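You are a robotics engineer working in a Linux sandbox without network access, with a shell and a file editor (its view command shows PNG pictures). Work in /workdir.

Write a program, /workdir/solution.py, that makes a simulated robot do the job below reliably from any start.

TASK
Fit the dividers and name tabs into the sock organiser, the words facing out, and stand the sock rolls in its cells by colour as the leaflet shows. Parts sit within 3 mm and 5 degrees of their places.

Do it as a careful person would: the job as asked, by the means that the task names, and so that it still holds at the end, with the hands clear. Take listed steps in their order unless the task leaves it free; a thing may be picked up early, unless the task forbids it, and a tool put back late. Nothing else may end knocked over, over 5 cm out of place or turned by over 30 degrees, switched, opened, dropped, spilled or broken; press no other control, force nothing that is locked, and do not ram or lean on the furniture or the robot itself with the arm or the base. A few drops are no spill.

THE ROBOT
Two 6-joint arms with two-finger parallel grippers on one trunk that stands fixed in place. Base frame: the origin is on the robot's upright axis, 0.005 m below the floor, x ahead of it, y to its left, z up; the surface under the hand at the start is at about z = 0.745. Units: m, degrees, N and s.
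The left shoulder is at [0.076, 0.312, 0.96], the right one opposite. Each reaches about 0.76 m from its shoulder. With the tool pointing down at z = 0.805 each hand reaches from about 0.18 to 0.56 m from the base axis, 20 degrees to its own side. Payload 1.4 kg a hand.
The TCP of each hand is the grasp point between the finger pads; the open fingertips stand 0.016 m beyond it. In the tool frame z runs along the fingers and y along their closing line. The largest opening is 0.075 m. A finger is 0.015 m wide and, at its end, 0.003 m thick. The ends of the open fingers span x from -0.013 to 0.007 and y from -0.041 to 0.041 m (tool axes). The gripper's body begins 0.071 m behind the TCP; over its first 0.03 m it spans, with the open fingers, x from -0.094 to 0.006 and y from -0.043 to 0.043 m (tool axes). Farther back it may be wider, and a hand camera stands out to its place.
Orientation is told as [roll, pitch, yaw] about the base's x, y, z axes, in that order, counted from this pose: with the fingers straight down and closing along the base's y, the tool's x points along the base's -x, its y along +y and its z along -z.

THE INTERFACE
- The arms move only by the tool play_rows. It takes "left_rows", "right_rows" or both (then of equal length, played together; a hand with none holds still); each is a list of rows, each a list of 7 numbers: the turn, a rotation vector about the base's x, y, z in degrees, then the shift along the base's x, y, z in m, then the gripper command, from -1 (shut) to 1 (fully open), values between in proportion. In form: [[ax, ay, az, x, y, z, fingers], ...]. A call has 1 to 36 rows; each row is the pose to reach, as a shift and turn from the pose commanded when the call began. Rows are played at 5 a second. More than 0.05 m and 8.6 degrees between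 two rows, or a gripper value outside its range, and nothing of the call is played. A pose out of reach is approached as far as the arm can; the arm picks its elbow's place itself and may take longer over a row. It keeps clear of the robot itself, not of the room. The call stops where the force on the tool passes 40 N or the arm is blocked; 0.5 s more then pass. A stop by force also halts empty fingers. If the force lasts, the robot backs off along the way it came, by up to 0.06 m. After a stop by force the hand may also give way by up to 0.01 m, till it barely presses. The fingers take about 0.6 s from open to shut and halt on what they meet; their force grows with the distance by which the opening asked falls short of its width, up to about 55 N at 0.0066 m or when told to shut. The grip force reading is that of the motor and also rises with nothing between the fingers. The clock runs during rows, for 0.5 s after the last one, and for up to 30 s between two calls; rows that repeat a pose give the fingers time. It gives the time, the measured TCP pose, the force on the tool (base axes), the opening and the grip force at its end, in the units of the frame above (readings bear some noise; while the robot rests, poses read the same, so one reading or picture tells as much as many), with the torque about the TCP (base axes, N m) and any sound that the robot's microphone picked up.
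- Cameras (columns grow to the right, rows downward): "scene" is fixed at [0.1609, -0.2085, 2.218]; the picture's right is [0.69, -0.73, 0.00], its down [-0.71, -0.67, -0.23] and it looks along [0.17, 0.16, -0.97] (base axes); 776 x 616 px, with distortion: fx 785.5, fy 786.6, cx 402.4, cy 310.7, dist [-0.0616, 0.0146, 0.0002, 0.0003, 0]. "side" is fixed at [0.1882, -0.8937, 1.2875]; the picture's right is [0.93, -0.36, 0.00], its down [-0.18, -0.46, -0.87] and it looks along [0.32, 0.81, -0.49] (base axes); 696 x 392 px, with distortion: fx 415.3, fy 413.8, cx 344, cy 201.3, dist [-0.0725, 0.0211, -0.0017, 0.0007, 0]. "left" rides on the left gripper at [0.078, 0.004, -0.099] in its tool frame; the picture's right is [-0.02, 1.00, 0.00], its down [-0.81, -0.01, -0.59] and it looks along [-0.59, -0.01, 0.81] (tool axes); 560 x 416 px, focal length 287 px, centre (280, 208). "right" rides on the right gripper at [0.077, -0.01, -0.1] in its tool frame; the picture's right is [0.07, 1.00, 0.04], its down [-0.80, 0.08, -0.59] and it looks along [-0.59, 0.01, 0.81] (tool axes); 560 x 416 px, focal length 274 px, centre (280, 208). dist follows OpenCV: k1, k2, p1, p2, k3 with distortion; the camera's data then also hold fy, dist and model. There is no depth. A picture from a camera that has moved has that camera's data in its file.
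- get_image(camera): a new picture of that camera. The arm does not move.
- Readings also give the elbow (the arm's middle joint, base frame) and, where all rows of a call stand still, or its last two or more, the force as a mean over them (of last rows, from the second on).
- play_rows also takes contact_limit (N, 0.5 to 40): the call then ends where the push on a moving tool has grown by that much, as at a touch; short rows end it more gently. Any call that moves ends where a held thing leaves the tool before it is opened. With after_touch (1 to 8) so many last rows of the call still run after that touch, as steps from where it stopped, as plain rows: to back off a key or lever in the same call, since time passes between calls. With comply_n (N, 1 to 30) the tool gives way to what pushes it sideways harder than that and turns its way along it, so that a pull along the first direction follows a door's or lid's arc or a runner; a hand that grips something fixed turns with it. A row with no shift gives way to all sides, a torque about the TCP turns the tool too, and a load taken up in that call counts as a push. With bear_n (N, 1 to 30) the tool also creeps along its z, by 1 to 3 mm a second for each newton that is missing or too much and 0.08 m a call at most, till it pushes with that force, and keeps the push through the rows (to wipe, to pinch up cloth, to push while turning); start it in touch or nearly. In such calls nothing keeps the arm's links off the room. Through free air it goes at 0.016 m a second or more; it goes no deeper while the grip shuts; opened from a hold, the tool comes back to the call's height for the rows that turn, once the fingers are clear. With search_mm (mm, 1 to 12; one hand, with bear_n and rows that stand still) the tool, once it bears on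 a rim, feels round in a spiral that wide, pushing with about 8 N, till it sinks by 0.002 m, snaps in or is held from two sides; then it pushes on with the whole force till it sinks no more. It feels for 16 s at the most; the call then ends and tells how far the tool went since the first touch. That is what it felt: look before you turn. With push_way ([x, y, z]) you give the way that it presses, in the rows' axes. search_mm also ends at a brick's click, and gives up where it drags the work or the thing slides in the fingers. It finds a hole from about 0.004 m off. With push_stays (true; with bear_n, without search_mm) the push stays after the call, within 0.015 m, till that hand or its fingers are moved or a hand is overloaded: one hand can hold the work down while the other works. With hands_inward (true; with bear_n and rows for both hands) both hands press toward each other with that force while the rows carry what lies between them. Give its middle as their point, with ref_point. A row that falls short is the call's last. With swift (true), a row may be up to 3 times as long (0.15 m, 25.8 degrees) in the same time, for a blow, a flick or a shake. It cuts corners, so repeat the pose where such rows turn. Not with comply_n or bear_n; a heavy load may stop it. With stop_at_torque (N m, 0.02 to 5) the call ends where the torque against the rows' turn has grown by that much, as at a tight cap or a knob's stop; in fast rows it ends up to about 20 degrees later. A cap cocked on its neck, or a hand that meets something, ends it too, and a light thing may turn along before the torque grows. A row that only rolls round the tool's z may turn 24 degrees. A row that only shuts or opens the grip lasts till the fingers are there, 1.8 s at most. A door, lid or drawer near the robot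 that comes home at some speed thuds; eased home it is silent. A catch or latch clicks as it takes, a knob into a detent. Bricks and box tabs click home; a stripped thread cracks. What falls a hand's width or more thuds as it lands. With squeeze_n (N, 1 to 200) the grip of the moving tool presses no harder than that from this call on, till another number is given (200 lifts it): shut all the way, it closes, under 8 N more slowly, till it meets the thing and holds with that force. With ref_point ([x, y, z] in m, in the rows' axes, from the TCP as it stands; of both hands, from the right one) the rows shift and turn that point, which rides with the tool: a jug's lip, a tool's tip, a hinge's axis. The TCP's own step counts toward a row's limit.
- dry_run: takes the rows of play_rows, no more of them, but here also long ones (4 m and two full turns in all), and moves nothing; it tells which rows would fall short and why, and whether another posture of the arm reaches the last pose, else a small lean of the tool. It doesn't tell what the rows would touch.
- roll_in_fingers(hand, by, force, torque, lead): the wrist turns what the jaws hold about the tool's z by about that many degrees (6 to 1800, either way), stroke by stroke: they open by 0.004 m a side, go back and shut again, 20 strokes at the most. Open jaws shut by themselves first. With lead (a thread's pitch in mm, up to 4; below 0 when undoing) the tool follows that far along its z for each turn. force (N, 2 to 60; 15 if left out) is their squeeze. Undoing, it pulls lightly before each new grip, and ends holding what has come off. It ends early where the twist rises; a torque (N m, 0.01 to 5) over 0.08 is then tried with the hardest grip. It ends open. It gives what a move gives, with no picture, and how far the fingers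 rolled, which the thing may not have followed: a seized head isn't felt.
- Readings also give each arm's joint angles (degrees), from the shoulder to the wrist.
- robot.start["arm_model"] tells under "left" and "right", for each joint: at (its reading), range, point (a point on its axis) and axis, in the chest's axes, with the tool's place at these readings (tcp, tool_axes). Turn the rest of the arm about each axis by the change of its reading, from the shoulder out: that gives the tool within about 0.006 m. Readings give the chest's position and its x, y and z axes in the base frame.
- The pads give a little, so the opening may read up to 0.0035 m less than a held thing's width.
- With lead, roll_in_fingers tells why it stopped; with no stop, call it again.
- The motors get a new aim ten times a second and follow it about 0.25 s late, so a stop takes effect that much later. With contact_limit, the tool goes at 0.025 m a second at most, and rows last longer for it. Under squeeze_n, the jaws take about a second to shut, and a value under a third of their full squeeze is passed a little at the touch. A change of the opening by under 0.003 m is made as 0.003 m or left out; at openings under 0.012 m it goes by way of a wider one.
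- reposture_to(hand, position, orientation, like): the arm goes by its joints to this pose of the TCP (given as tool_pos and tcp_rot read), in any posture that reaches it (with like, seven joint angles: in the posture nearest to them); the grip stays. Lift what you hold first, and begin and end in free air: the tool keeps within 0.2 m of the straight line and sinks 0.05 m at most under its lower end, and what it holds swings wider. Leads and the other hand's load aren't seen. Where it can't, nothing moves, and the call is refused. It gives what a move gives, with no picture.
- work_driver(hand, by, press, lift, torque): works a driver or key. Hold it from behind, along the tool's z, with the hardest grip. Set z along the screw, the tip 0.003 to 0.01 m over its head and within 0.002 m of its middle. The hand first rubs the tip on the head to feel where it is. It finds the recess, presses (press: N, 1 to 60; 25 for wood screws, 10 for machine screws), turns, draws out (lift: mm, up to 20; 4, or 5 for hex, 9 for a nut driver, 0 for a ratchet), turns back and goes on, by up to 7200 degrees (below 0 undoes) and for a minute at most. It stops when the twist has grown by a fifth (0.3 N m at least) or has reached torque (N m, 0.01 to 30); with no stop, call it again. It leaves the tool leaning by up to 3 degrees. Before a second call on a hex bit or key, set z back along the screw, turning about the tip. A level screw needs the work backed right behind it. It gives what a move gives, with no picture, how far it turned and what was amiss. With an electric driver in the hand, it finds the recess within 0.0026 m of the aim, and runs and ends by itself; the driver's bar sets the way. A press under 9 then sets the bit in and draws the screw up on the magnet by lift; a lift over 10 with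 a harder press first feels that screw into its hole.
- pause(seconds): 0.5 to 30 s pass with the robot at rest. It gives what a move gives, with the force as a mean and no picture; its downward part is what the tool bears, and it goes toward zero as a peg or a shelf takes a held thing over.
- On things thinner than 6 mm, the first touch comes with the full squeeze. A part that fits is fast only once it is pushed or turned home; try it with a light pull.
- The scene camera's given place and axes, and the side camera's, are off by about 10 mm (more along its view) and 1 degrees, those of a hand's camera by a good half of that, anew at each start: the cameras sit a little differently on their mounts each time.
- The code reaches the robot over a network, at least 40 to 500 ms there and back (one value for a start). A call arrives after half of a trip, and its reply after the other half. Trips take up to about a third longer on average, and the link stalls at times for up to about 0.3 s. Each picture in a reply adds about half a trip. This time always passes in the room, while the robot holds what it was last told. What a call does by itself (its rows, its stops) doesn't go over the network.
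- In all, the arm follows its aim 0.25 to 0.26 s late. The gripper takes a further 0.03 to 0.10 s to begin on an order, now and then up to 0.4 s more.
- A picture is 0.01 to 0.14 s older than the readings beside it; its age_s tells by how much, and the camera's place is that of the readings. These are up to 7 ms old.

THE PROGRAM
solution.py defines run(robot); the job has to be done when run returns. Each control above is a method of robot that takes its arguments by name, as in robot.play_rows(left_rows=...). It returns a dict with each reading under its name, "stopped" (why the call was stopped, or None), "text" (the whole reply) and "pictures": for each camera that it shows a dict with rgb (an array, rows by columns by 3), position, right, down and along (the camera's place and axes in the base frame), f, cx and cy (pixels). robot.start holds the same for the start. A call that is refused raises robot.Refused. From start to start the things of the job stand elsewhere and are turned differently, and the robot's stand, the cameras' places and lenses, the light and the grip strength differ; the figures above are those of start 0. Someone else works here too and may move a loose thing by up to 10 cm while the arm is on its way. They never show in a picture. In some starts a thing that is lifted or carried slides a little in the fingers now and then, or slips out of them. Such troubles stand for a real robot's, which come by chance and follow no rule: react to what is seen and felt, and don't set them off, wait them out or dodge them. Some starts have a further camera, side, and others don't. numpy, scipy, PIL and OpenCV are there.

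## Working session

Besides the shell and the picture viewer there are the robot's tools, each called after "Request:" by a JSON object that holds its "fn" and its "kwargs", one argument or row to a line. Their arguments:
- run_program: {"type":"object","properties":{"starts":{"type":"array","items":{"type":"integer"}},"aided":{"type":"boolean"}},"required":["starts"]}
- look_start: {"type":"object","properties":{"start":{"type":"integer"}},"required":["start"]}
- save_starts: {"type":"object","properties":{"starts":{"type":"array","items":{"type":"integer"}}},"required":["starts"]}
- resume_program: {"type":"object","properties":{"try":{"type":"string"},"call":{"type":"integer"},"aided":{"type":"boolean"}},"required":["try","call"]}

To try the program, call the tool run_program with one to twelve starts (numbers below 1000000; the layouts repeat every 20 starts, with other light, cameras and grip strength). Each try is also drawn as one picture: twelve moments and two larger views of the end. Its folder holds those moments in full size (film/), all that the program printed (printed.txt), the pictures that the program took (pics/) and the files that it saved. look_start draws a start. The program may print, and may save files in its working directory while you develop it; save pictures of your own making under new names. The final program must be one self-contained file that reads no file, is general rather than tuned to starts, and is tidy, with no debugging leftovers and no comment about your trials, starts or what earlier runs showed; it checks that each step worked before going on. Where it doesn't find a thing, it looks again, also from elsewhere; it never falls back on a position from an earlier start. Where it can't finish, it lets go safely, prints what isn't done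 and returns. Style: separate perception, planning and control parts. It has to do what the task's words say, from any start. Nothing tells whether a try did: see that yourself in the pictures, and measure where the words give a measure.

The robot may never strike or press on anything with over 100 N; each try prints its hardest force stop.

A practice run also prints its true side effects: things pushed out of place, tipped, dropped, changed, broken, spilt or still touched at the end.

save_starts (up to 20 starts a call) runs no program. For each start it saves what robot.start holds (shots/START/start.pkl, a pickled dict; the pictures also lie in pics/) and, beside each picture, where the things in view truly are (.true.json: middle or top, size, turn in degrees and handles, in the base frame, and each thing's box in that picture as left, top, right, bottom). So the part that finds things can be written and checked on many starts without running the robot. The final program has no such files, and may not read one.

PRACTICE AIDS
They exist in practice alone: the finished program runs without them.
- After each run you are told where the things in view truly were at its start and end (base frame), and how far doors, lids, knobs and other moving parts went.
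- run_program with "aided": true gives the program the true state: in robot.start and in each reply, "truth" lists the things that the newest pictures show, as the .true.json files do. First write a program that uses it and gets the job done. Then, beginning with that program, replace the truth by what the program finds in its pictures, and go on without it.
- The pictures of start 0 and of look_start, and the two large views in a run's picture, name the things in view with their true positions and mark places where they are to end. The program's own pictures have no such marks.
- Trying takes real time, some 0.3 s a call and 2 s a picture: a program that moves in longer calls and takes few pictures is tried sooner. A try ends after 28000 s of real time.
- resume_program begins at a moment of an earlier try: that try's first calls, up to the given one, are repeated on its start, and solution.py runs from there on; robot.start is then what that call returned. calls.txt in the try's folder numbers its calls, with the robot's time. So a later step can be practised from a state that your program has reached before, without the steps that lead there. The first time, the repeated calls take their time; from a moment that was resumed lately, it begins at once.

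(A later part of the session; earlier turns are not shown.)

```bash
cd /workdir && cat src/e_fit.py src/g_calib.py
```

```text
class View:
    """One picture, with its camera's lens and pose and the parts of the robot that may stand in its way."""

    DIRECTIONS = 12
    EIGHTHS = np.arange(256, dtype=np.float32) / 8

    def __init__(self, picture):
        self.rgb = np.ascontiguousarray(picture["rgb"], dtype=np.uint8)
        self.size = np.array(self.rgb.shape[1::-1])
        self.focal = np.array([picture["f"], picture.get("fy", picture["f"])], float)
        self.centre = np.array([picture["cx"], picture["cy"]]) - 0.5
        self.dist = np.array(picture.get("dist", np.zeros(5)), float)
        axes = np.array([picture["right"], picture["down"], picture["along"]]).T
        self.told = pose(picture["position"], rot(rotvec(axes)))
        self.pose = self.told
        self.blocked = np.zeros(self.rgb.shape[:2], np.uint8)
        self.tones = cv2.GaussianBlur(np.sqrt(self.rgb.astype(np.float32) + 20) * 24, (0, 0), 0.7)
        steps = np.linalg.norm(self.tones[::3, 2:] - self.tones[::3, :-2], axis=2) / 2
        self.grain = max(float(np.median(steps)), 0.6)

    def pixels(self, local):
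        """Picture places of points given in the camera's axes."""
        depth = np.maximum(local[..., 2], 0.01)
        x, y = local[..., 0] / depth, local[..., 1] / depth
        if self.dist.any():
            k1, k2, p1, p2, k3 = self.dist
            r = np.minimum(x * x + y * y, 2.0)
            scale = 1 + r * (k1 + r * (k2 + r * k3))
            x, y = (x * scale + 2 * p1 * x * y + p2 * (r + 2 * x * x),
                    y * scale + 2 * p2 * x * y + p1 * (r + 2 * y * y))
        return np.stack([x, y], axis=-1) * self.focal + self.centre

    def project(self, points):
        return self.pixels(apply(inv(self.pose), points))

    def onto(self, pixels, height):
        """Where the rays through pixels meet a level plane."""
        lens = np.array([[self.focal[0], 0, self.centre[0]], [0, self.focal[1], self.centre[1]], [0, 0, 1]])
        flat = cv2.undistortPoints(np.array(pixels, float).reshape(-1, 1, 2), lens, self.dist)[:, 0]
        rays = np.c_[flat, np.ones(len(flat))] @ self.pose[:3, :3].T
        return self.pose[:3, 3] + rays * ((height - self.pose[2, 3]) / np.minimum(rays[:, 2], -1e-3))[:, None]

    def shows(self, pixels, border=3):
        inside = np.all((pixels >= border) & (pixels <= self.size - 1 - border), axis=-1)
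        at = np.clip(np.rint(pixels), 0, self.size - 1).astype(int)
        return inside & (self.blocked[at[..., 1], at[..., 0]] == 0)

    def sample(self, image, pixels):
        flat = pixels.reshape(len(pixels), -1, 2).astype(np.float32)
        values = cv2.remap(image, flat, None, cv2.INTER_LINEAR, borderMode=cv2.BORDER_REPLICATE)
        return values.reshape(pixels.shape[:-1] + image.shape[2:])

    def silhouette(self, things, grow=0):
        mask = np.zeros(self.rgb.shape[:2], np.uint8)
        for thing in things:
            for piece in thing.shape.pieces:
                local = apply(inv(self.pose) @ thing.pose, piece)
                if local[:, 2].max() > 0.02:
                    corners = np.rint(np.clip(self.pixels(local), -4000, 4000) * 8).astype(np.int32)
                    cv2.fillConvexPoly(mask, cv2.convexHull(corners), 1, shift=3)
        return cv2.dilate(mask, disc(grow)) if grow else mask

    @classmethod
    def bins(cls, along):
        return np.rint(np.arctan2(along[..., 0], -along[..., 1]) / np.pi * cls.DIRECTIONS).astype(int) % cls.DIRECTIONS

    def oddness(self):
        """How much (0 to 1) each pixel's colour, whatever its brightness, differs from its surroundings."""
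        ratio = np.log((cv2.GaussianBlur(self.rgb, (0, 0), 0.7) + np.float32(12)) / (cv2.medianBlur(self.rgb, 75) + np.float32(12)))
        return np.tanh(ratio.std(axis=2) / 0.115)

    def edge_maps(self):
        """For each direction of a normal, every pixel's distance to the nearest such edge, in eighths of a pixel."""
        smooth = cv2.GaussianBlur(self.tones, (0, 0), 0.7)
        gx, gy = (cv2.Sobel(smooth, cv2.CV_32F, *order) / 8 for order in ((1, 0), (0, 1)))
        xx, xy, yy = (gx * gx).sum(axis=2), (gx * gy).sum(axis=2), (gy * gy).sum(axis=2)
        angle, strength = np.arctan2(2 * xy, xx - yy) / 2, np.sqrt(xx + yy) / self.grain * 50
        edges = cv2.Canny((strength * np.cos(angle)).astype(np.int16), (strength * np.sin(angle)).astype(np.int16),
                          90, 170, L2gradient=True) > 0
        bins = np.rint(angle / np.pi * self.DIRECTIONS * 2).astype(np.int16)
        others = (~edges | ((bins - 2 * k + 2) % (2 * self.DIRECTIONS) > 4) for k in range(self.DIRECTIONS))
        return np.array([cv2.convertScaleAbs(cv2.distanceTransform(mask.astype(np.uint8), cv2.DIST_L2, 3), alpha=8) for mask in others])


def disc(radius):
    return cv2.getStructuringElement(cv2.MORPH_ELLIPSE, (2 * radius + 1, 2 * radius + 1))


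class Sighting:
    """The edges of one thing that one view should show, and the picture's edges found beside them."""

    def __init__(self, view, thing, others, spacing=3.0, marks=None):
        self.view, self.thing = view, thing
        eye = apply(inv(thing.pose), view.pose[:3, 3])
        self.points, self.tangents = marks or thing.shape.edges(eye)
        self.wobble = thing.shape.WOBBLE * view.focal[0] / max(np.linalg.norm(eye), 0.1)
        local, pixels, along = self.seen_from(inv(view.pose) @ thing.pose)
        thinned = np.arange(len(local)) * 0.618034 % 1 < np.linalg.norm(along, axis=1) / spacing
        index = np.flatnonzero(view.shows(pixels) & (local[:, 2] > 0.03) & thinned)
        for other in dict.fromkeys([thing, *others]):
            if len(index):
                extent = view.project(apply(other.pose, other.shape.corners))
                behind = np.all((pixels[index] > extent.min(axis=0) - 2) & (pixels[index] < extent.max(axis=0) + 2), axis=1)
                if behind.any():
                    back = inv(other.pose)
                    behind[behind] = other.shape.hides(apply(back, view.pose[:3, 3]),
                                                       apply(back @ thing.pose, self.points[index[behind]]))
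                    index = index[~behind]
        self.points, self.tangents = self.points[index], self.tangents[index]

    def __len__(self):
        return len(self.points)

    def seen_from(self, relative, every=1):
        """Camera points, pixels and the edges' run in the picture, for one or many poses of the thing in the camera."""
        turn = np.swapaxes(relative[..., :3, :3], -1, -2)
        local = self.points[::every] @ turn + relative[..., None, :3, 3]
        pixels = self.view.pixels(local)
        return local, pixels, self.view.pixels(local + self.tangents[::every] @ turn * Shape.SPACING) - pixels

    def agreement(self, relative, blur, most=160):
        """How well (0 to 1) the edges lie on like edges of the picture, for each of many poses."""
        _, pixels, along = self.seen_from(relative, len(self) // most + 1)
        at = np.clip(np.rint(pixels), 0, self.view.size - 1).astype(int)
        near = (1 / (1 + (View.EIGHTHS / blur) ** 2))[self.view.edge_maps[View.bins(along), at[..., 1], at[..., 0]]]
        return np.where(self.view.shows(pixels), near, 0.3).mean(axis=-1)

    def measure(self, radius):
        """Finds the strongest steps of colour across each edge point."""
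        view = self.view
        _, self.origins, along = self.seen_from(inv(view.pose) @ self.thing.pose)
        along = unit(along)
        self.normals = along[:, ::-1] * (1, -1)
        offsets = np.arange(-radius - 1.5, radius + 1.6, 0.5)
        line = self.origins[:, None] + offsets[:, None] * self.normals[:, None]
        profile = sum(view.sample(view.tones, line + k * along[:, None]) for k in (-1.3, 0, 1.3)) / 3
        step = np.linalg.norm(profile[:, 3:] - profile[:, :-3], axis=2) / 1.5 / view.grain
        before, here, after = step[:, :-2], step[:, 1:-1], step[:, 2:]
        peaks = np.where((here >= before) & (here > after) & (here > 1.6), here, 0)
        places = offsets[2:-3] + 0.25 + 0.25 * (before - after) / np.minimum(before - 2 * here + after, -1e-6)
        best = np.argsort(-peaks, axis=1)[:, :3]
        self.offsets = np.take_along_axis(places, best, axis=1)
        strength = np.take_along_axis(peaks, best, axis=1)
        self.quality = strength ** 2 / (strength ** 2 + 16)

    def residuals(self, spread):
        """Pixel misses, their weights, and how they change with the camera's pose and with the thing's."""
        relative = inv(self.view.pose) @ self.thing.pose
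        local = apply(relative, self.points)
        misses = ((self.view.pixels(local) - self.origins) * self.normals).sum(axis=1)[:, None] - self.offsets
        weights = self.quality / (1 + (misses / spread) ** 2) ** 2
        pick = np.arange(len(self)), weights.argmax(axis=1)
        across = self.normals * self.view.focal / local[:, 2:]
        pull = np.c_[across, -(across * local[:, :2]).sum(axis=1) / local[:, 2]]
        own = pull @ relative[:3, :3]
        return misses[pick], weights[pick], -np.c_[pull, np.cross(local, pull)], np.c_[own, np.cross(self.points, own)]


def spread(x, y, z, about_x, about_y, about_z):
    """A pose's covariance in its own axes, from deviations in millimetres and degrees."""
    return np.diag(np.square([x * MM, y * MM, z * MM, about_x * DEG, about_y * DEG, about_z * DEG]))


def carried_over(covariance, t):
    """From one pose's covariance, that of a second pose which is fixed at t in the first."""
    turn, lever = t[:3, :3].T, np.cross(t[:3, 3], np.eye(3))
    change = np.block([[turn, turn @ lever], [0 * turn, turn]])
    return change @ covariance @ change.T


@dataclass
class Fit:
    CLUTTER = 0.35

    covariance: dict
    matches: dict

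    def _weights(self, subject):
        return np.concatenate([[0.0]] + [w for pair, w in self.matches.items() if subject is None or subject in pair])

    def expected(self, subject=None):
        return len(self._weights(subject))

    def support(self, subject=None):
        """The share of the expected edge points that were found, and their number."""
        return self._weights(subject).mean(), self._weights(subject).sum()

    def merit(self, subject=None):
        """How many more edge points were found than clutter would give."""
        return (self._weights(subject) - self.CLUTTER).sum()

    def rank(self, discount=0.0):
        """For choosing among poses of one thing. The points of one view err together, so they count by the root of their number."""
        return sum(((1 - discount) * w.mean() - self.CLUTTER) * np.sqrt(len(w)) for w in self.matches.values())


def refine(priors, pairs, scenery, radii=(4, 2, 1.5), spacing=3.0):
    """Moves the views and things in priors ({subject: (mean pose, covariance)}) till the edges of the pairs fit."""
    slots = {subject: slice(6 * k, 6 * k + 6) for k, subject in enumerate(priors)}
    size = 6 * len(slots)
    for radius in radii:
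        sightings = [s for s in (Sighting(view, thing, scenery, spacing) for view, thing in pairs) if len(s)]
        for s in sightings:
            s.measure(round(2 * np.hypot(radius, s.wobble)) / 2)
        for width in np.array([1, 0.8, 0.6, 0.5, 0.5]) * radius + 0.25:
            normal, slope, matches = np.zeros((size, size)), np.zeros(size), {}
            for subject, (mean, covariance) in priors.items():
                weight = np.linalg.inv(covariance)
                normal[slots[subject], slots[subject]] = weight
                slope[slots[subject]] = weight @ between(mean, subject.pose)
            for s in sightings:
                misses, weights, *changes = s.residuals(np.hypot(width, s.wobble))
                matches[s.view, s.thing] = weights
                jacobian = np.zeros((len(s), size))
                for subject, change in zip((s.view, s.thing), changes):
                    if subject in slots:
                        jacobian[:, slots[subject]] = change
                weighted = jacobian.T * weights / (width ** 2 + s.wobble ** 2)
                normal += weighted @ jacobian
                slope += weighted @ misses
            step = -np.linalg.solve(normal, slope)
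            for subject, slot in slots.items():
                subject.pose = nudged(subject.pose, step[slot])
    covariance = np.linalg.inv(normal)
    return Fit({subject: covariance[slot, slot] for subject, slot in slots.items()}, matches)


def search(subject, guesses, jitter, sightings, blurs, keep=4):
    """The few best of many guessed poses of a view or thing, improved by shaking them ever less."""
    root = np.linalg.cholesky(jitter)
    sightings = [s for s in sightings if len(s)]
    total = sum(map(len, sightings))

    def score(poses, blur):
        return sum((len(s) * s.agreement(inv(poses) @ s.thing.pose if s.view is subject else inv(s.view.pose) @ poses,
                                         blur, 1 + 200 * len(s) // total) for s in sightings), np.zeros(poses.shape[:-2]))

    scores = np.concatenate([score(guesses[k:k + 1000], blurs[0]) for k in range(0, len(guesses), 1000)])
    best = guesses[np.argsort(-scores)[:10 * keep]]
    for blur, count in zip(blurs, np.geomspace(8 * keep, keep, len(blurs)).round().astype(int)):
        for _ in range(2):
            steps = CHANCE.normal(size=(len(best), 24, 6)) @ root.T * blur / blurs[0]
            steps[:, 0] = 0
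            brood = nudged(best[:, None], steps)
            scores = score(brood, blur)
            best = brood[np.arange(len(best)), scores.argmax(axis=1)]
        best = best[np.argsort(-scores.max(axis=1))[:count]]
    return best


class Chart:
    """A view's evidence for unknown things, laid out on a level plane, where sliding a shape over the table is a mere shift.

    Its layers tell the nearness of unexplained edges for each direction, and lastly how oddly coloured each spot is.
    """

    CELL, HEIGHT = 1.5 * MM, 0.02
    CORNER, CELLS = np.array([-0.4, -0.8]), np.array([620, 1070])

    def __init__(self, view, known):
        self.view, self.eye = view, view.pose[:3, 3]
        spots = lattice(*(a + np.arange(n) * self.CELL for a, n in zip(self.CORNER, self.CELLS)), [self.HEIGHT])
        spots = apply(inv(view.pose), spots).reshape(*self.CELLS, 3).astype(np.float32)
        pixels = view.pixels(spots).astype(np.float32)
        shown, miss = view.shows(pixels), 8 * np.maximum(np.float32(2 * MM * view.focal[0]) / np.maximum(spots[..., 2], 0.1), 1.2)
        nearness = (1 / (1 + (view.sample(edges, pixels) / miss) ** 2) for edges in self._unexplained(known))
        layers = itertools.chain((near - 0.7 * (cv2.blur(near, (27, 27)) - 0.2) for near in nearness), [view.sample(view.oddness, pixels)])
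        self.layers = np.array([np.where(shown, cv2.convertScaleAbs(np.maximum(layer, 0), alpha=255), np.uint8(90)) for layer in layers])

    def _unexplained(self, known):
        explained = np.zeros(self.view.edge_maps.shape, np.uint8)
        for thing in known:
            _, pixels, along = Sighting(self.view, thing, known, 1).seen_from(inv(self.view.pose) @ thing.pose)
            columns, rows = np.rint(pixels).astype(int).T
            explained[(View.bins(along) + np.arange(-1, 2)[:, None]) % View.DIRECTIONS, rows, columns] = 3 * 8
        return np.maximum(self.view.edge_maps, [cv2.dilate(layer, disc(2)) for layer in explained])

    def _address(self, points):
        rays = points - self.eye
        spots = self.eye[:2] + rays[..., :2] * (self.HEIGHT - self.eye[2]) / np.minimum(rays[..., 2:], -MM)
        return (np.rint(np.clip((spots - self.CORNER) / self.CELL, 0, self.CELLS - 1)) @ (self.CELLS[1], 1)).astype(np.int32)

    def sweep(self, shape, turns, places, colourful=False):
        """How well a shape fits, for each of many rotations (rows) at each of many nearby places (columns)."""
        centre = places.mean(axis=0)
        aspects = np.array([shape.aspect(int(index)) for index in ((self.eye - centre) @ turns @ Shape.OUTLOOKS.T).argmax(axis=1)])
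        points, tangents, skin = np.moveaxis(aspects @ np.swapaxes(turns, 1, 2)[:, None], 1, 0)
        layers = View.bins(self.view.project(centre + points + tangents * MM) - self.view.project(centre + points))
        probes = self._address(centre + points) + (layers * self.layers[0].size).astype(np.int32)
        if colourful:
            probes = np.hstack([probes, self._address(centre + skin[:, ::3]) + View.DIRECTIONS * self.layers[0].size])
        shifts, which = np.unique(self._address(places) - self._address(centre), return_inverse=True)
        sums = [self.layers.take(some[..., None] + shifts, mode="clip").sum(axis=1, dtype=np.uint16)
                for some in np.array_split(probes, len(probes) * len(shifts) // 20000 + 1)]
        return np.concatenate(sums)[:, which] / np.float32(255 * probes.shape[1])


class Calibration:
    """Learns from located pictures where an arm's tool and camera truly are, in the tray's frame.

    Its unknowns: the pose of the arm's foot, the camera's seat, and each joint's zero, sag, play and ripple.
    """

    FOOT, SEAT, ZERO, SAG, PLAY, SINE, COSINE = (slice(6 * k, 6 * k + 6) for k in range(7))
    MASSES = (0.0, 1.5, 1.0, 0.5, 0.4, 0.7)
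    USUAL = np.r_[0, 0, 0, 0, -0.9, np.zeros(14), 0.045, 0, 0.62, 0.8, 0, -0.1, np.zeros(17)] * DEG
    DOUBT = np.r_[np.array([16, 14, 14]) * MM, np.array([0.2, 0.35, 1.2]) * DEG,
                  np.array([4, 4, 9]) * MM, np.array([0.4, 0.4, 0.4]) * DEG,
                  np.array([0.1, 0.35, 0.4, 2.4, 1.3, 2.6]) * DEG, np.array([0.01, 0.02, 0.02, 0.2, 0.2, 0.01]) * DEG,
                  np.array([0.04, 0.02, 0.02, 0.02, 0.02, 0.04]) * DEG, np.tile([0.02, 0.09, 0.04, 0.1, 0.03, 0.04], 2) * DEG]
    SCATTER = spread(0.45, 0.45, 0.35, 0.06, 0.06, 0.07)
    ENOUGH_PICTURES = 8

    def __init__(self, kinematics, base, seat):
        self.kinematics, self.first_foot, self.first_seat = kinematics, base @ pose(kinematics.foot), seat
        self.values, self.covariance = self.USUAL.copy(), np.diag(self.DOUBT ** 2)
        self.pictures = []

    def _base(self, values):
        return nudged(self.first_foot, values[..., self.FOOT]) @ pose(-self.kinematics.foot)

    @property
    def base(self):
        """The frame in which the arm's readings hold."""
        return self._base(self.values)

    @property
    def seat(self):
        """The camera's pose in the tool's frame."""
        return nudged(self.first_seat, self.values[self.SEAT])

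    @property
    def doubt(self):
        """About how far off the hand's place may still be."""
        return np.sqrt(np.diag(self.camera(np.radians([0, 30, 10, -50, 0, 0]), np.zeros(6))[1])[:3].max())

    def _loads(self, q):
        frames = self.kinematics.frames(q)
        middles = [(a[..., :3, 3] + b[..., :3, 3]) / 2 for a, b in zip(frames, frames[1:])]
        middles[5] = frames[5][..., :3, 3] - 0.08 * frames[5][..., :3, 2]
        loads = []
        for j, axis in enumerate(Kinematics.AXES):
            lever = sum(m * (c - frames[j][..., :3, 3]) for m, c in zip(self.MASSES[j:], middles[j:]))
            loads.append((np.cross(lever, -9.81 * Z) * (frames[j][..., :3, :3] @ axis)).sum(axis=-1))
        return np.stack(loads, axis=-1)

    def _errors(self, values, q, play=0.0):
        return (values[..., self.ZERO] + values[..., self.SAG] * self._loads(q) + values[..., self.PLAY] * play
                + values[..., self.SINE] * np.sin(2 * q) + values[..., self.COSINE] * np.cos(2 * q))

    def _tool(self, values, q, play):
        return self._base(values) @ self.kinematics.forward(q + self._errors(values, q, play))

    def _cameras(self, q, play):
        """The camera's poses at readings q, and their change with each unknown."""
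        values = (self.values + np.vstack([0 * self.DOUBT, np.diag(self.DOUBT) * 0.01]))[:, None]
        cameras = self._tool(values, q, play) @ nudged(self.first_seat, values[..., self.SEAT])
        return cameras[0], np.moveaxis(between(cameras[0], cameras[1:]), 0, -1) / (self.DOUBT * 0.01)

    def tool(self, q, play=0.0):
        return self._tool(self.values, q, play)

    def frames(self, q):
        return [self.base @ frame for frame in self.kinematics.frames(q + self._errors(self.values, q))]

    def camera(self, q, play):
        """The camera's expected pose and its covariance."""
        (camera,), (change,) = self._cameras(q[None], play)
        return camera, change @ self.covariance @ change.T + self.SCATTER

    def worth(self, q):
        """How much a picture from each of these postures would teach."""
        changes = self._cameras(q, 0.0)[1]
        return np.linalg.slogdet(changes @ self.covariance @ np.swapaxes(changes, 1, 2) + self.SCATTER)[1]

    def joints(self, tools):
        """The readings at which the tool truly has these poses, and the room left to the arm's limits."""
        true, reached = self.kinematics.inverse(inv(self.base) @ tools)
        q = true - self._errors(self.values, true - self.values[self.ZERO])
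        return q, np.where(reached, self.kinematics.room(q), -1.0)

    def learn_picture(self, q, play, camera, covariance):
        self.pictures.append((q, play, camera, np.linalg.inv(covariance + self.SCATTER)))
        self._solve()

    def change_frame(self, change):
        """Carries all that was learnt over into the frame of a tray that has been moved."""
        self.first_foot = change @ self.first_foot
        self.pictures = [(q, play, change @ camera, weight) for q, play, camera, weight in self.pictures]

    def _solve(self):
        q, play, seen, weights = map(np.array, zip(*self.pictures))
        for turn in range(3):
            normal = np.diag(self.DOUBT ** -2.0)
            slope = normal @ (self.USUAL - self.values)
            cameras, changes = self._cameras(q, play)
            misses = between(cameras, seen)
            trust = 1 / (1 + min(turn, 1) * np.einsum("ni,nij,nj->n", misses, weights, misses) / 25)
            weighted = np.swapaxes(changes, 1, 2) @ weights * trust[:, None, None]
            normal += (weighted @ changes).sum(axis=0)
            slope += np.einsum("nij,nj->i", weighted, misses)
            self.covariance = np.linalg.inv(normal)
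            self.values = self.values + self.covariance @ slope
```

```bash
cd /workdir && cat src/l_crew.py src/l_scout.py src/j_goal.py
```

```text
class Crew:
    """Both arms and the cameras: gets about and looks."""

    PARKED = np.radians([80, 7, 7, -14, 0, 0])

    def __init__(self, robot, scene):
        self.robot, self.scene = robot, scene
        self.arms = [Arm(robot, "left"), Arm(robot, "right")]
        self.fixed_pose = None

    @property
    def clock(self):
        return max(arm.reply["t"] for arm in self.arms)

    def other(self, arm):
        return self.arms[arm is self.arms[0]]

    def space(self, arm):
        other = self.other(arm)
        return Space(arm.calibration, self.scene.ground(arm.load), arm_balls(other.calibration.frames(other.q)))

    def parking(self, arm):
        return self.PARKED * (np.sign(arm.kinematics.foot[1]), 1, 1, 1, 1, 1)

    def travel(self, arm, goal, insist=True):
        """Brings an arm, and what it holds, through free air to a posture; the other arm makes way if it must."""
        space = self.space(arm)
        gate = space.gate(arm.tool)
        if gate is not None:
            arm.glide(gate)
        load = np.zeros((0, 3)) if arm.load is None else apply(arm.held, arm.load.shape.skin(0.008))
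        way = space.route(arm.q, goal, max(arm.grip, arm.opening), load)
        if way is not None:
            arm.run(arm.paced(way))
        elif insist:
            self.park(self.other(arm), insist=False)
            self.travel(arm, goal, insist=False)
        else:
            raise Setback(f"there is no free way for the {arm}")

    def park(self, arm, insist=True):
        if np.abs(arm.q - self.parking(arm)).max() > 2 * DEG:
            self.travel(arm, self.parking(arm), insist)

    def reach(self, arm, tool):
        """Brings a tool through free air to a pose."""
        gate = self.space(arm).gate(tool)
        self.travel(arm, arm.calibration.joints(tool if gate is None else gate)[0])
        if gate is not None:
            arm.glide(tool)

    def take_view(self, arm, target, distances, rating, space=None):
        """Brings a camera to the best rated of the free viewpoints of a target; tells whether there was one."""
        space = space or self.space(arm)
        q, cameras = space.viewpoints(target, distances)
        apart = np.flatnonzero(space.arm_clearance(q[:600]) > 0.025)[:250]
        if not len(apart):
            return False
        q, cameras = q[apart], cameras[apart]
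        order = np.argsort(0.04 * np.abs(q - arm.q).max(axis=1) - rating(q, cameras))
        goal = space.first_clear(q[order], WIDEST, 0.018 + 1.5 * arm.calibration.doubt)
        way = None if goal is None else self.space(arm).route(arm.q, goal, WIDEST, np.zeros((0, 3)))
        if way is not None:
            arm.grip = WIDEST
            arm.run(arm.paced(way))
        return way is not None

    def picture(self, camera):
        return View(self.robot.get_image(camera=camera)["pictures"][camera])

    def overview(self):
        view = self.picture("scene")
        view.pose = self.fixed_pose
        view.blocked = view.silhouette([part for arm in self.arms for part in arm.hand() + arm.links()], 5)
        keep("scene", view, org=self.scene.organiser.pose, parts=[(t.kind, t.colour, t.pose) for t in self.scene.parts if t.found])
        return view

    def take_bearings(self):
        """Gives an overview, and follows the tray and the organiser if it shows that they have been moved."""
        scene, view = self.scene, self.overview()
        place = find_slid(scene.tray, view, [])
        if TRAY.travel(pose(), place) > 2.5 * MM:
            log("!! tray moved", between(pose(), place) / np.repeat([MM, DEG], 3))
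            view.pose = self.fixed_pose = inv(place) @ self.fixed_pose
            for knowledge in [scene] + [arm.calibration for arm in self.arms]:
                knowledge.change_frame(inv(place))
        place = find_slid(scene.organiser, view, scene.standing())
        if ORGANISER.travel(scene.organiser.pose, place) > 3 * MM:
            scene.move_organiser(place)
        return view

    def look(self, arm):
        """A located picture from a hand's camera; the arm's calibration learns from it. A doubtful one is checked by an overview."""
        view, other, scene = self.picture(arm.side), self.other(arm), self.scene
        landmarks, untried = [scene.tray, scene.organiser], len(arm.calibration.pictures) < Calibration.ENOUGH_PICTURES
        view.pose = arm.tool @ arm.calibration.seat
        view.blocked = (view.silhouette(arm.hand(), 4 if len(arm.calibration.pictures) > 4 else 16)
                        | view.silhouette(other.hand(), 4) | view.silhouette(other.links(), 6))
        for last in (False, False, True):
            for carrier in self.arms:
                if carrier.load:
                    carrier.load.pose = carrier.tool @ carrier.held
            expected, covariance = arm.calibration.camera(arm.q, arm.play)
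            view.pose = expected
            fit = locate_hand_camera(view, covariance, landmarks, scene.standing())
            located, upsets = view.pose, scene.upsets
            if not last and (untried or min(map(fit.merit, landmarks)) < -3 or gap(expected, located)[0] > 3 * MM):
                self.take_bearings()
            if not last and scene.upsets == upsets:
                scene.move_organiser(self._organiser_in(view, expected, covariance))
            if scene.upsets == upsets:
                break
        share, count = fit.support()
        log("      look", len(KEPT), arm.side, round(share, 2), round(count), np.array([fit.support(t) for t in scene.standing()[:2]]).ravel(), (between(expected, located) / np.repeat([MM, DEG], 3)).round(2))
        view.pose = expected
        if share > 0.38 and count > 40:
            view.pose = located
            arm.calibration.learn_picture(arm.q, arm.play, located, 6 * fit.covariance[view])
        keep("look", view, side=arm.side, first=(arm.calibration.first_foot, arm.calibration.first_seat), q=arm.q, play=arm.play, aim=arm.aim, tool=arm.tool, opening=arm.opening, cov=6 * fit.covariance[view], share=share, count=count, org=scene.organiser.pose, parts=[(t.kind, t.colour, t.pose) for t in self.scene.parts if t.found], t=arm.reply['t'])
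        return view

    def _organiser_in(self, view, expected, covariance):
        """Where a hand camera's view puts the organiser."""
        scene, before = self.scene, self.scene.organiser.pose
        refine({view: (expected, 4 * covariance), scene.organiser: (before, spread(0.7, 0.7, 0.01, 0.001, 0.001, 0.25))},
               [(view, scene.tray), (view, scene.organiser)], scene.standing(), (3, 1.5), 4)
        place, scene.organiser.pose = scene.organiser.pose, before
        return place

    def set_up(self):
        """Brings the arms out of the fixed cameras' way, and finds the tray and the organiser."""
        for arm in self.arms:
            arm.send(arm.paced(self.parking(arm)))
        for _ in range(4):
            view = self.picture("scene")
            if locate_fixed_camera(view, self.scene.tray) > Fit.CLUTTER:
                break
        else:
            raise Setback("the tray isn't seen")
        self.fixed_pose = view.pose
        self.scene.move_organiser(find_slid(self.scene.organiser, view, []))
        base = level(0, 0, 0, heading(view.pose @ inv(view.told)))
        base = shifted(base, view.pose[:3, 3] - apply(base, view.told[:3, 3]))
        for arm in self.arms:
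            arm.calibration = Calibration(arm.kinematics, base, inv(arm.read_tool) @ self.picture(arm.side).told)

    def calibrate(self, arm):
        """Learns an arm's true geometry from unlike views of the tray; the first is taken with the tool pointing down."""
        calibration = arm.calibration

        def rating(q, _):
            return 0.08 * calibration.worth(q) if calibration.pictures else -calibration.tool(q)[:, 2, 2]

        for turn in range(20):
            target = np.array([-0.02, np.sign(arm.kinematics.foot[1]) * 0.06 * (turn % 3), 0.075])
            if self.take_view(arm, target, (0.2, 0.3) if len(calibration.pictures) < 2 else (0.14, 0.28), rating):
                self.look(arm)
            if len(calibration.pictures) >= Calibration.ENOUGH_PICTURES:
                return self.park(arm)
        raise Setback(f"the camera of the {arm} doesn't find the tray")

    def lay_down(self, arm):
        """Lowers a load, turned as it is, onto the lowest spot within reach, and lets it go there."""
        part, space = arm.load, self.space(arm)
        skin = apply(pose(rotation=arm.tool[:3, :3]) @ arm.held, part.shape.skin(0.006))
        points = np.concatenate([skin, finger_points()[0] @ arm.tool[:3, :3].T])
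        spots = lattice(np.arange(-0.12, 0.13, 0.02), np.arange(-0.38, 0.39, 0.02), [0.0])
        spots[:, 2] = (space.ground.height(spots[:, None] + points) - points[:, 2]).max(axis=1) + 2 * MM
        tools = pose(spots[np.argsort(spots[:, 2])], arm.tool[:3, :3])
        usable = (arm.calibration.joints(tools)[1] > Space.LEAST_ROOM) & (space.body_clearance(tools) > 0)
        hover = arm.tool
        for tool in tools[usable][:1]:
            with tolerated():
                self.reach(arm, shifted(tool, 0.07 * Z))
                hover = arm.tool
                arm.glide(tool, 0.007)
        arm.load, part.found, part.pose = None, False, pose(arm.tool[:3, 3] * (1, 1, 0))
        arm.set_grip(min(arm.opening + 0.012, WIDEST))
        arm.withdraw(hover)


class Scout:
    """Finds the parts whose places aren't known, with pictures taken while nothing else is being moved."""

    def __init__(self, crew):
        self.crew, self.scene, self.views = crew, crew.scene, []
        for arm in crew.arms:
            crew.park(arm)
        self.overview = crew.take_bearings()

    def close_views(self, thing, count):
        """Views that show a thing well from unlike directions; new ones are taken as needed."""
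        top = np.r_[thing.pose[:2, 3], max(apply(thing.pose, thing.shape.corners)[:, 2].max(), 0.03)]
        for attempt in range(count + 1):
            views, rays = [], np.zeros((0, 3))
            for view in sorted(self.views, key=lambda view: gap(view.pose, thing.pose)[0]):
                ray = view.pose[:3, 3] - top
                framed = view.shows(view.project(apply(thing.pose, thing.shape.skin(0.01)))).mean() > 0.8
                if framed and np.linalg.norm(ray) < 0.3 + thing.shape.radius and np.all(rays @ unit(ray) < np.cos(25 * DEG)):
                    views, rays = views + [view], np.vstack([rays, unit(ray)])
            if len(views) >= count or attempt == count or not self._add_view(top, rays):
                return views[:4]

    def _add_view(self, target, rays):
        def rating(_, cameras):
            toward = cameras[:, :3, 3] - target
            return 0.5 * np.minimum(unit(toward)[:, 2], 0.75) - (unit(toward) @ rays.T).max(axis=1, initial=0.4) - np.linalg.norm(toward, axis=1)

        for arm in self.crew.arms[::1 if target[1] > 0 else -1]:
            if self.crew.take_view(arm, target, (0.18, 0.27), rating):
                self.views.append(self.crew.look(arm))
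                return True
        return False

    def find_missing(self, thorough):
        """Looks for the parts near where they are expected or, if thorough, everywhere and however they may lie."""
        for shapes, count in (((ROLL,), 2), ((LONG_DIVIDER, SHORT_DIVIDER), 2), ((TAB,), 3)):
            if self.scene.missing(*shapes):
                self._hunt(shapes, count + thorough, thorough)
        for shape in (ROLL, TAB):
            self._share_out_colours([part for part in self.scene.parts if part.shape is shape])

    def _hunt(self, shapes, count, thorough):
        scene, shape, found = self.scene, shapes[-1], {}
        for part in scene.missing(*shapes):
            self.close_views(part, count)
        scene.strike_off(scene.parts, self.views)
        wanted = scene.missing(*shapes)
        charts = [Chart(view, scene.standing()) for view in self.views[-5:] + [self.overview]]
        spots, radius = np.array([part.pose[:3, 3] for part in wanted]), 1.0 if thorough else 0.16 + 0.012 * len(wanted)
        for lead in [*leads(shape, lying_turns(shape, thorough), charts, spots, radius, scene.organiser, len(wanted) + 5), *holders(shape)]:
            if len(found) < len(wanted) and overlap(Thing("", shape, lead), scene.standing(scene.tray, scene.organiser) + list(found)) < 0.3:
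                views, scenery = self.close_views(Thing("", shape, lead), count) + [self.overview], scene.standing() + list(found)
                if len(views) > 1:
                    thing, trust = pin_down(shape, lead, views, scenery)
                    trust -= max(min(off_colour(tint(thing, views, scenery), wanted)) - 0.28, 0)
                    log("   pinned", len(views), round(trust, 2), round(thing.shape.radius / MM), (thing.pose[:3, 3] / MM).round(1), (rotvec(thing.pose[:3, :3]) / DEG).round())
                    if trust > PLAUSIBLE:
                        found[thing] = views
        while found:
            thing, views = found.popitem()
            scenery = scene.standing() + list(found)
            if len(shapes) > 1:
                thing, _ = pin_down(thing.shape, thing.pose, views, scenery)
                log("   again", round(_, 2), round(thing.shape.radius / MM), (thing.pose[:3, 3] / MM).round(1), (rotvec(thing.pose[:3, :3]) / DEG).round())
            for part in scene.missing(thing.shape)[:1]:
                part.pose, part.tint, part.found = thing.pose, tint(thing, views, scenery), True

    @staticmethod
    def _share_out_colours(parts):
        """Names the colours of the parts that are found so that they fit best all together; the others get the rest."""
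        found = [part for part in parts if part.found]
        misfits = np.reshape([off_colour(seen.tint, parts) ** 2 for seen in found], (-1, len(parts)))
        order = list(linear_sum_assignment(misfits)[1])
        names = [parts[k].colour for k in order + [k for k in range(len(parts)) if k not in order]]
        for part, name in zip(sorted(parts, key=lambda part: not part.found), names):
            part.colour = name
        log("   tints", ' '.join(f"{p.colour}:{np.angle(p.tint) / DEG:.0f}/{abs(p.tint):.2f}" for p in found))


STOCK = {"short divider": (0, -0.22, 0), "long divider": (0, -0.3, 0), "name tab": (0, -0.41, 0), "sock roll": (0.05, 0.3, 0)}


@dataclass(eq=False)
class Slot:
    """One place that the leaflet shows, in the organiser's frame."""
    kind: str
    shape: Shape
    pose: np.ndarray
    colour: str
    where: str

    def __str__(self):
        return f"{self.colour} {self.kind} {self.where}".strip()


def leaflet():
    """The leaflet's slots in the order of its steps."""
    columns = (("left", PITCH), ("middle", 0.0), ("right", -PITCH))
    slots = [Slot("short divider", SHORT_DIVIDER, level(x * MM, 0, 0.03, np.pi / 2), "", f"in the {name} grooves")
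             for name, x in zip(("far", "middle", "near"), ROW_GAPS[::-1])]
    slots += [Slot("long divider", LONG_DIVIDER, level(0, y * MM, 0.03, 0), "", f"in the {name} grooves")
              for name, y in zip(("left", "right"), COLUMN_GAPS[::-1])]
    slots += [Slot("name tab", TAB, level(-0.1355, y * MM, 0.0437, -np.pi / 2), colour, f"before the {name} column")
              for colour, (name, y) in zip(("yellow", "orange", "green"), columns)]
    for (name, y), far, near in zip(columns, ("blue", "red", "teal"), ("yellow", "white", "pink")):
        slots += [Slot("sock roll", ROLL, level((1.5 - row) * PITCH * MM, y * MM, 0.039, 0), colour,
                       f"in row {row + 1} of the {name} column") for row, colour in enumerate((far, far, near, near))]
    return slots


def holders(shape):
    """The poses in which a part hangs on one of the tray's posts or stands in one of its racks."""
    perches = [level(x * MM, y * MM, 0.0174, s * np.pi / 2) for x, y in POSTS for s in (-1, 1)]
    return {TAB: perches, ROLL: []}.get(shape, [level(0, y * MM, 0.022, 0) for y in RACKS])


class Scene:
    """What is known of the things on the table. A part that isn't found has the pose near which it is expected.

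    upsets counts how often the tray or the organiser has been found moved.
    """

    def __init__(self, slots):
        self.tray, self.organiser = Thing("tray", TRAY, pose()), Thing("organiser", ORGANISER, pose())
        self.parts = [Thing(slot.kind, slot.shape, pose(STOCK[slot.kind]), slot.colour, found=False) for slot in slots]
        self.upsets = 0
        self._ground, self._hunch = (None, None), self.organiser.pose

    def standing(self, *but):
        return [thing for thing in [self.tray, self.organiser] + self.parts if thing.found and thing not in but]

    def missing(self, *shapes):
        return [part for part in self.parts if not part.found and (not shapes or part.shape in shapes)]

    def contents(self):
        return [part for part in self.parts if part.found and covers(self.organiser, part.pose[:3, 3])]

    def ground(self, *but):
        things = self.standing(*but)
        state = np.array([thing.pose for thing in things]).tobytes()
        if self._ground[0] != state:
            self._ground = (state, Ground(things))
        return self._ground[1]

    def move_organiser(self, seen):
        """Takes in a sighting of the organiser, which carries its contents along. A small shift has to be seen several times."""
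        hunch = blend(self._hunch, seen, 1 if ORGANISER.travel(self._hunch, seen) > 3 * MM else 0.25)
        self._hunch = place = level(*hunch[:2, 3], 0, heading(hunch))
        if ORGANISER.travel(self.organiser.pose, place) > 1.2 * MM:
            log("!! organiser moved", between(self.organiser.pose, place) / np.repeat([MM, DEG], 3))
            for part in self.contents():
                part.pose = place @ inv(self.organiser.pose) @ part.pose
            self.organiser.pose = place
            self.upsets += 1

    def change_frame(self, change):
        """Goes over to the frame of a tray that has been moved; only what lies beside it gets a new pose."""
        for part in self.parts:
            if not covers(self.tray, part.pose[:3, 3]):
                part.pose = change @ part.pose
        self.upsets += 1

    def strike_off(self, parts, views):
        """Counts those of the parts as missing that are gone from their places in some close views; gives them."""
        gone = [part for part in parts
                if part.found and is_gone(part, [view for view in views if gap(view.pose, part.pose)[0] < 0.32], self.standing())]
        for part in gone:
            log("!! gone", part, (part.pose[:3, 3] / MM).round())
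            part.found = False
        return gone
```

```bash
cd /workdir && cat src/k_arm.py && cat lib1.py && cat t62.py && cat show.py
```

```text
# =============================================================================
# Control: the arms
# =============================================================================

class Setback(Exception):
    """A step didn't go as planned; the job looks again and makes a new plan."""


@contextlib.contextmanager
def tolerated():
    """Reports a setback and goes on."""
    try:
        yield
    except Setback as setback:
        print(f"Setback: {setback}.")


class Arm:
    """Moves one arm by its joints' readings and tells where its tool truly is."""

    ROWS_PER_CALL = 36
    SLACK = 0.15 * DEG
    FRICTION = np.radians([0.16, 0.45, 0.18, 0.25, 0.26, 0.2])

    def __init__(self, robot, side):
        self.robot, self.side, self.reply = robot, side, robot.start
        self.kinematics = Kinematics(robot.start, side)
        self.calibration = None
        self.q = self.aim = self.kinematics.inverse(self.read_tool)[0]
        self.play, self.droop = np.zeros(6), np.zeros(3)
        self.grip = self.opening
        self.load, self.held = None, None

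    def __str__(self):
        return f"{self.side} hand"

    def reading(self, name):
        return self.reply[f"{self.side}_{name}"]

    @property
    def read_tool(self):
        turn = Rotation.from_euler("xyz", self.reading("tcp_rot"), degrees=True).as_matrix()
        return pose(self.reading("tool_pos"), turn @ TOOL_DOWN)

    @property
    def tool(self):
        return self.calibration.tool(self.q, self.play)

    @property
    def opening(self):
        return self.reading("width")

    def hand(self):
        return hand_parts(self.tool, self.opening)

    def links(self):
        return arm_parts(self.calibration.frames(self.q), self.tool @ self.calibration.seat)

    def _note(self, reply):
        self.reply = reply
        coarse = self.kinematics.from_reading(self.reading("joint angles"))
        tools = self.kinematics.forward(coarse + np.vstack([np.zeros(6), np.eye(6)]) * 0.1 * DEG)
        scale = np.repeat([0.1 * MM, 0.1 * DEG], 3)
        change = (between(tools[0], tools[1:]) / scale).T
        fine = np.linalg.solve(change.T @ change + 0.3 * np.eye(6), change.T @ (between(tools[0], self.read_tool) / scale))
        q = coarse + fine * 0.1 * DEG
        self.q, self.play = q, np.clip(self.play + (q - self.q) / self.SLACK, -1, 1)

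    def send(self, aims, **options):
        """Plays one row for each joint vector; gives the reason if the call was stopped."""
        aims = np.atleast_2d(aims)
        for first in range(0, len(aims), self.ROWS_PER_CALL):
            batch = aims[first:first + self.ROWS_PER_CALL]
            start, tools = self.kinematics.forward(self.aim), self.kinematics.forward(batch)
            rows = np.c_[rotvec(tools[:, :3, :3] @ start[:3, :3].T) / DEG, tools[:, :3, 3] - start[:3, 3],
                         np.full(len(batch), np.clip(2 * self.grip / WIDEST - 1, -1, 1))]
            try:
                self._note(self.robot.play_rows(**{f"{self.side}_rows": rows.tolist()}, **options))
            except self.robot.Refused as refusal:
                return str(refusal)
            self.aim, reason = batch[-1], self.reply["stopped"]
            if reason or "out of reach" in self.reply["text"]:
                log("!!", reason, [line for line in self.reply["text"].splitlines() if "reach" in line or "sound" in line], (batch[[0, -1]] / DEG).round())
                distance, angle = gap(tools[-1], self.read_tool)
                self._take_up_slack()
                if reason or distance > 0.01 or angle > 2 * DEG:
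                    return reason or "it fell short"
        return None

    def _take_up_slack(self):
        """After a stop the commanded pose is unknown; this makes it the pose that the tool has."""
        self.aim = self.q
        try:
            self._note(self.robot.reposture_to(hand=self.side, position=list(self.reading("tool_pos")),
                                               orientation=list(self.reading("tcp_rot")), like=list(self.reading("joint angles"))))
        except self.robot.Refused:
            self.droop = np.zeros(3)
        log("!! resync", (self.q - self.aim) / DEG, self.reply["text"][:12])

    def run(self, aims, **options):
        reason = self.send(aims, **options)
        if reason:
            raise Setback(f"the {self} was stopped: {reason}")

    def paced(self, way, step=0.03, turn=7 * DEG):
        """Joint vectors along a way, so close together that the tool keeps to these steps."""
        way = np.vstack([self.aim, way])
        fine = np.concatenate([np.linspace(a, b, 40, endpoint=False) for a, b in zip(way, way[1:])] + [way[-1:]])
        tools = self.kinematics.forward(fine)
        distances, angles = gap(tools[:-1], tools[1:])
        joints = np.abs(np.diff(fine, axis=0)).max(axis=1)
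        clock = np.r_[0, np.cumsum(np.max([distances / step, angles / turn, joints / turn], axis=0) + 1e-9)]
        ticks = np.linspace(0, clock[-1], int(np.ceil(clock[-1])) + 1)[1:]
        return np.stack([np.interp(ticks, clock, joint) for joint in fine.T], axis=1)

    def glide(self, tool, step=0.02):
        """Moves the tool straight to a pose, leading each joint by its friction and play."""
        distance, angle = gap(self.tool, tool)
        line = blend(self.tool, tool, np.linspace(0, 1, int(max(distance / step, angle / (5 * DEG))) + 2))
        q, room = self.calibration.joints(shifted(line, self.droop))
        if room[1:].min() < 0.3 * DEG:
            raise Setback(f"the {self} can't reach that far")
        way = np.tanh(2 * np.diff(q, axis=0) / self.FRICTION)
        play = np.clip(self.play + 2 * way, -1, 1) * self.calibration.values[Calibration.PLAY]
        self.run(q[1:] + way * self.FRICTION - play)

    def withdraw(self, tool):
        """Goes straight back up to a free pose, also if a stop breaks the way."""
        for _ in range(3):
            with tolerated():
                return self.glide(tool, 0.012)

    def miss(self, tool):
        """How far the tool, or the farthest end of its load, is from a pose: sideways and upward."""
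        points = np.zeros((1, 3)) if self.load is None else apply(self.held, self.load.shape.corners)
        offsets = apply(self.tool, points) - apply(tool, points)
        return np.hypot(offsets[:, 0], offsets[:, 1]).max(), self.tool[2, 3] - tool[2, 3]

    def settle(self, tool, sideways, upward, tries=6):
        """Corrects the tool in free air till it is within these distances of a pose."""
        for _ in range(tries):
            aside, above = self.miss(tool)
            if aside < sideways and abs(above) < upward:
                break
            self.glide(tool)
            self.droop = np.clip(self.droop + 0.2 * (tool - self.tool)[:3, 3], -3 * MM, 3 * MM)
        log("   settle", _, (np.array(self.miss(tool)) / MM).round(1), (self.droop / MM).round(1))

    def set_grip(self, opening, **options):
        self.grip = opening
        self.run(self.aim, **options)


from lib0 import *
from sol import *
import time
def draw(v,things,scen=None,k=2,col=(0,255,0),sp=3):
    im=up(v.rgb,k)
    b=cv2.resize(v.blocked,im.shape[1::-1],interpolation=cv2.INTER_NEAREST);im[cv2.morphologyEx(b,cv2.MORPH_GRADIENT,np.ones((2,2)))>0]=(255,0,255)
    for t in things:
        s=Sighting(v,t,scen if scen is not None else things,sp)
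        for x,y in (v.project(apply(t.pose,s.points))+.5)*k-.5: cv2.circle(im,(int(round(x)),int(round(y))),1 if k>=2 else 0,col,-1)
    return im
def true_world(i):
    o,R=org(i);W=pose(o,R)
    th=[Thing('tray',TRAY,pose()),Thing('organiser',ORGANISER,pose())]
    for t in truth(i):
        if 'div' in t['name']: th.append(Thing(t['name'],SHORT_DIVIDER if 'short' in t['name'] else LONG_DIVIDER,inv(W)@level(*t['centre'],t['yaw']*DEG)))
    return W,th
def mmdeg(d): return (np.asarray(d)/np.r_[MM,MM,MM,DEG,DEG,DEG]).round(2)
def mkview(e):
    p=e['picture'];v=View(p if p['rgb'].ndim==3 else dict(p,rgb=cv2.imdecode(p['rgb'],1)));v.pose=e['pose'];v.blocked=np.unpackbits(e['blocked'])[:v.blocked.size].reshape(v.blocked.shape);return v
def crop(v,p,mm=32,out=200,im=None,k=1):
    c=v.project(np.array([p]))[0];r=mm*MM*v.focal[0]/apply(inv(v.pose),p)[2]
    s=out/2/r;im=v.rgb if im is None else im
    return cv2.warpAffine(im,np.array([[s/k,0,out/2-s*c[0]+s*(.5/k-.5)],[0,s/k,out/2-s*c[1]+s*(.5/k-.5)]]),(out,out),flags=cv2.INTER_CUBIC)
def cropdraw(v,p,things,scen,mm=32,out=200,col=(255,0,255)):
    im=crop(v,p,mm,out);c=v.project(np.array([p]))[0];s=out/2/(mm*MM*v.focal[0]/apply(inv(v.pose),p)[2])
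    for t in things:
        S=Sighting(v,t,scen,2)
        for x,y in (v.project(apply(t.pose,S.points))-c)*s+out/2: cv2.circle(im,(int(round(x)),int(round(y))),1 if out>=260 else 0,col,-1)
    return im
def ideal(i):
    s=st(i);W,th=true_world(i);cal={}
    for side in('left','right'):
        c=Calibration(Kinematics(s,side),inv(W),inv(rd(s,side))@View(s['pictures'][side]).told);cal[side]=c
    return W,th,cal
def tilt(T): return round(float(np.arccos(np.clip(-T[2,2],-1,1))/DEG))
SH={'short divider':SHORT_DIVIDER,'long divider':LONG_DIVIDER,'name tab':TAB,'sock roll':ROLL}
def parts(e): return [Thing(k,SH[k],p,c) for k,c,p in e['parts']]
BASE=[Thing('tray',TRAY,pose()),Thing('organiser',ORGANISER,pose())]
class FakeRobot:
    class Refused(Exception): pass
    def __init__(s,i): s.start=st(i if os.path.exists(f'shots/{i}') else i%20)
def state(run,n,L=None):
    """a Job as it was at picture n"""
    import sol
    L=L or runlog(run+'/');i=int(run.split('start')[1]);job=Job(FakeRobot(i));sc=job.scene;e=L[n]
    sc.organiser.pose=e['org']
    free=list(sc.parts)
    for k,c,p in e['parts']:
        t=[t for t in free if (t.kind,t.colour)==(k,c)][0];free.remove(t);t.pose=p;t.found=True
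    W,th,cal=ideal(i if os.path.exists(f'shots/{i}') else i%20)
    for arm in job.crew.arms:
        c=arm.calibration=cal[arm.side];arm.q=job.crew.parking(arm)
        for x in L[:n+1]:
            if x.get('side')==arm.side:
                c.first_foot,c.first_seat=x.get('first',(c.first_foot,c.first_seat));arm.q=arm.aim=x['q'];arm.play=x['play'];arm.reply=dict(arm.reply,**{arm.side+'_width':x['opening']})
                if x['share']>.38 and x['count']>40: c.pictures.append((x['q'],x['play'],x['pose'],np.linalg.inv(x['cov']+c.SCATTER)))
        c._solve();c._solve()
    return job
from lib1 import *
import sys
for r in sys.argv[1:]:
    L=runlog(r+'/');n=min(len(L)-1,165 if '120' in r else 999);job=state(r,n,L)
    for a in job.crew.arms:
        c=a.calibration;q,play,seen,w=map(np.array,zip(*c.pictures));cam,ch=c._cameras(q,play);m=between(cam,seen)
        J=ch[:,:,c.ZERO];N=np.swapaxes(J,1,2)@w@J+np.eye(6)/(.3*DEG)**2;d=np.linalg.solve(N,(np.swapaxes(J,1,2)@w@m[...,None]))[...,0]/DEG
        print(r[9:],a.side[0],len(q),'play',(c.values[c.PLAY]/DEG).round(2),'res',d.std(0).round(2))
        if '131' in r and a.side=='left':
            tot=d[:,0]+c.values[c.PLAY][0]/DEG*play[:,0];dq=np.r_[0,np.diff(q[:,0])]/DEG
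            print(' '.join(f'{p:.1f}:{t*100:.0f}' for p,t,x in zip(play[:,0],tot,dq)))
from lib1 import *
import sys
L=runlog(sys.argv[1]);k=float(sys.argv[2]);ims=[]
for n in sys.argv[3:]:
    e=L[int(n.rstrip('rb'))];v=mkview(e);P=parts(e) if 'parts' in e else [];B=[BASE[0],Thing('o',ORGANISER,e['org'])]
    im=draw(v,[] if n.endswith('r') else B if n.endswith('b') else P,B+P,k);cv2.putText(im,n+' '+e.get('side',''),(3,14),0,.5,(255,255,0));ims.append(im)
save('a.png',grid(ims,min(len(ims),max(1,int(3.1/k)))))
```

```bash
cd /workdir && ls runs/020* | head -40; grep -n "look 1[89][0-9]\|look 20[0-9]" runs/020_start149/printed.txt | cut -c1-150
```

```text
runs/020_start120:
calls.txt
film
film.png
log.pkl
pics
printed.txt
solution.py

runs/020_start142:
calls.txt
film
film.png
log.pkl
pics
printed.txt
solution.py

runs/020_start148:
calls.txt
film
film.png
log.pkl
pics
printed.txt
solution.py

runs/020_start149:
calls.txt
film
film.png
log.pkl
pics
printed.txt
solution.py

runs/020_start150:
calls.txt
film
film.png
637:      look 180 left 0.64 668 [  0.68 319.58   0.6  348.68] [-1.73  1.84  2.93 -0.14 -0.15 -0.07]
638:      look 181 right 0.57 404 [  0.59  51.43   0.56 352.58] [ 0.5  -0.52 -0.32 -0.05 -0.03  0.14]
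644:      look 183 left 0.64 628 [  0.7  283.29   0.6  345.18] [-0.11  2.    2.33 -0.1  -0.19  0.12]
652:      look 184 left 0.64 737 [  0.7  376.37   0.6  360.19] [-0.72  1.28  2.5  -0.16 -0.21 -0.04]
653:      look 185 right 0.58 324 [  0.47  19.15   0.58 304.66] [-0.36 -0.01 -0.03 -0.02 -0.03  0.05]
659:      look 187 left 0.63 710 [  0.69 363.05   0.58 346.47] [-0.8   1.81  3.22 -0.12 -0.17  0.02]
660:      look 188 right 0.57 318 [  0.47  18.15   0.58 300.  ] [-0.36 -0.04 -0.03 -0.02 -0.02  0.06]
673:      look 190 left 0.36 371 [  0.48 223.6    0.26 147.3 ] [ 4.3  -0.19  0.32 -0.2  -0.43 -0.1 ]
674:      look 191 right 0.58 327 [  0.52  32.23   0.59 294.99] [-0.26  0.03 -0.07 -0.02 -0.03  0.05]
680:      look 193 left 0.64 650 [  0.71 293.54   0.6  356.39] [ 0.76  2.42  1.93 -0.   -0.12  0.21]
688:      look 194 left 0.65 728 [  0.7  364.54   0.62 363.92] [-0.19  1.83  2.   -0.01 -0.12  0.07]
689:      look 195 right 0.58 404 [  0.65  94.17   0.56 309.83] [-0.47 -0.43  1.   -0.11  0.01 -0.01]
695:      look 197 left 0.64 704 [  0.69 357.14   0.59 347.07] [ 0.41  3.06  3.4  -0.12 -0.24  0.16]
696:      look 198 right 0.58 398 [  0.65  89.45   0.56 308.45] [-0.55 -0.39  0.96 -0.09  0.04 -0.  ]
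709:      look 200 left 0.38 379 [  0.5  225.62   0.28 153.04] [ 3.66  1.86 -1.32 -0.18 -0.16  0.3 ]
710:      look 201 right 0.57 389 [  0.65  90.16   0.55 298.81] [-0.43 -0.33  0.86 -0.08  0.02 -0.02]
716:      look 203 left 0.34 249 [  0.32  99.67   0.36 149.03] [-1.15 -3.55 -0.94  0.11  0.07  0.35]
723:      look 205 left 0.62 125 [  0.65 117.24   0.3    7.62] [ 0.22 -0.52  1.11  0.05 -0.08  0.03]
724:      look 206 left 0.54 319 [  0.55 189.66   0.52 129.7 ] [ 0.43 -1.03 -1.39  0.15  0.01 -0.14]
732:      look 207 left 0.58 537 [  0.63 192.37   0.56 344.96] [ 1.31 -0.45 -1.03  0.1  -0.03  0.11]
733:      look 208 left 0.57 503 [  0.7   94.96   0.54 408.29] [ 1.42 -0.95 -1.01  0.    0.16  0.1 ]
734:      look 209 left 0.46 435 [  0.56 164.98   0.41 269.78] [ 0.52  0.46  1.35  0.09  0.37 -0.1 ]
```

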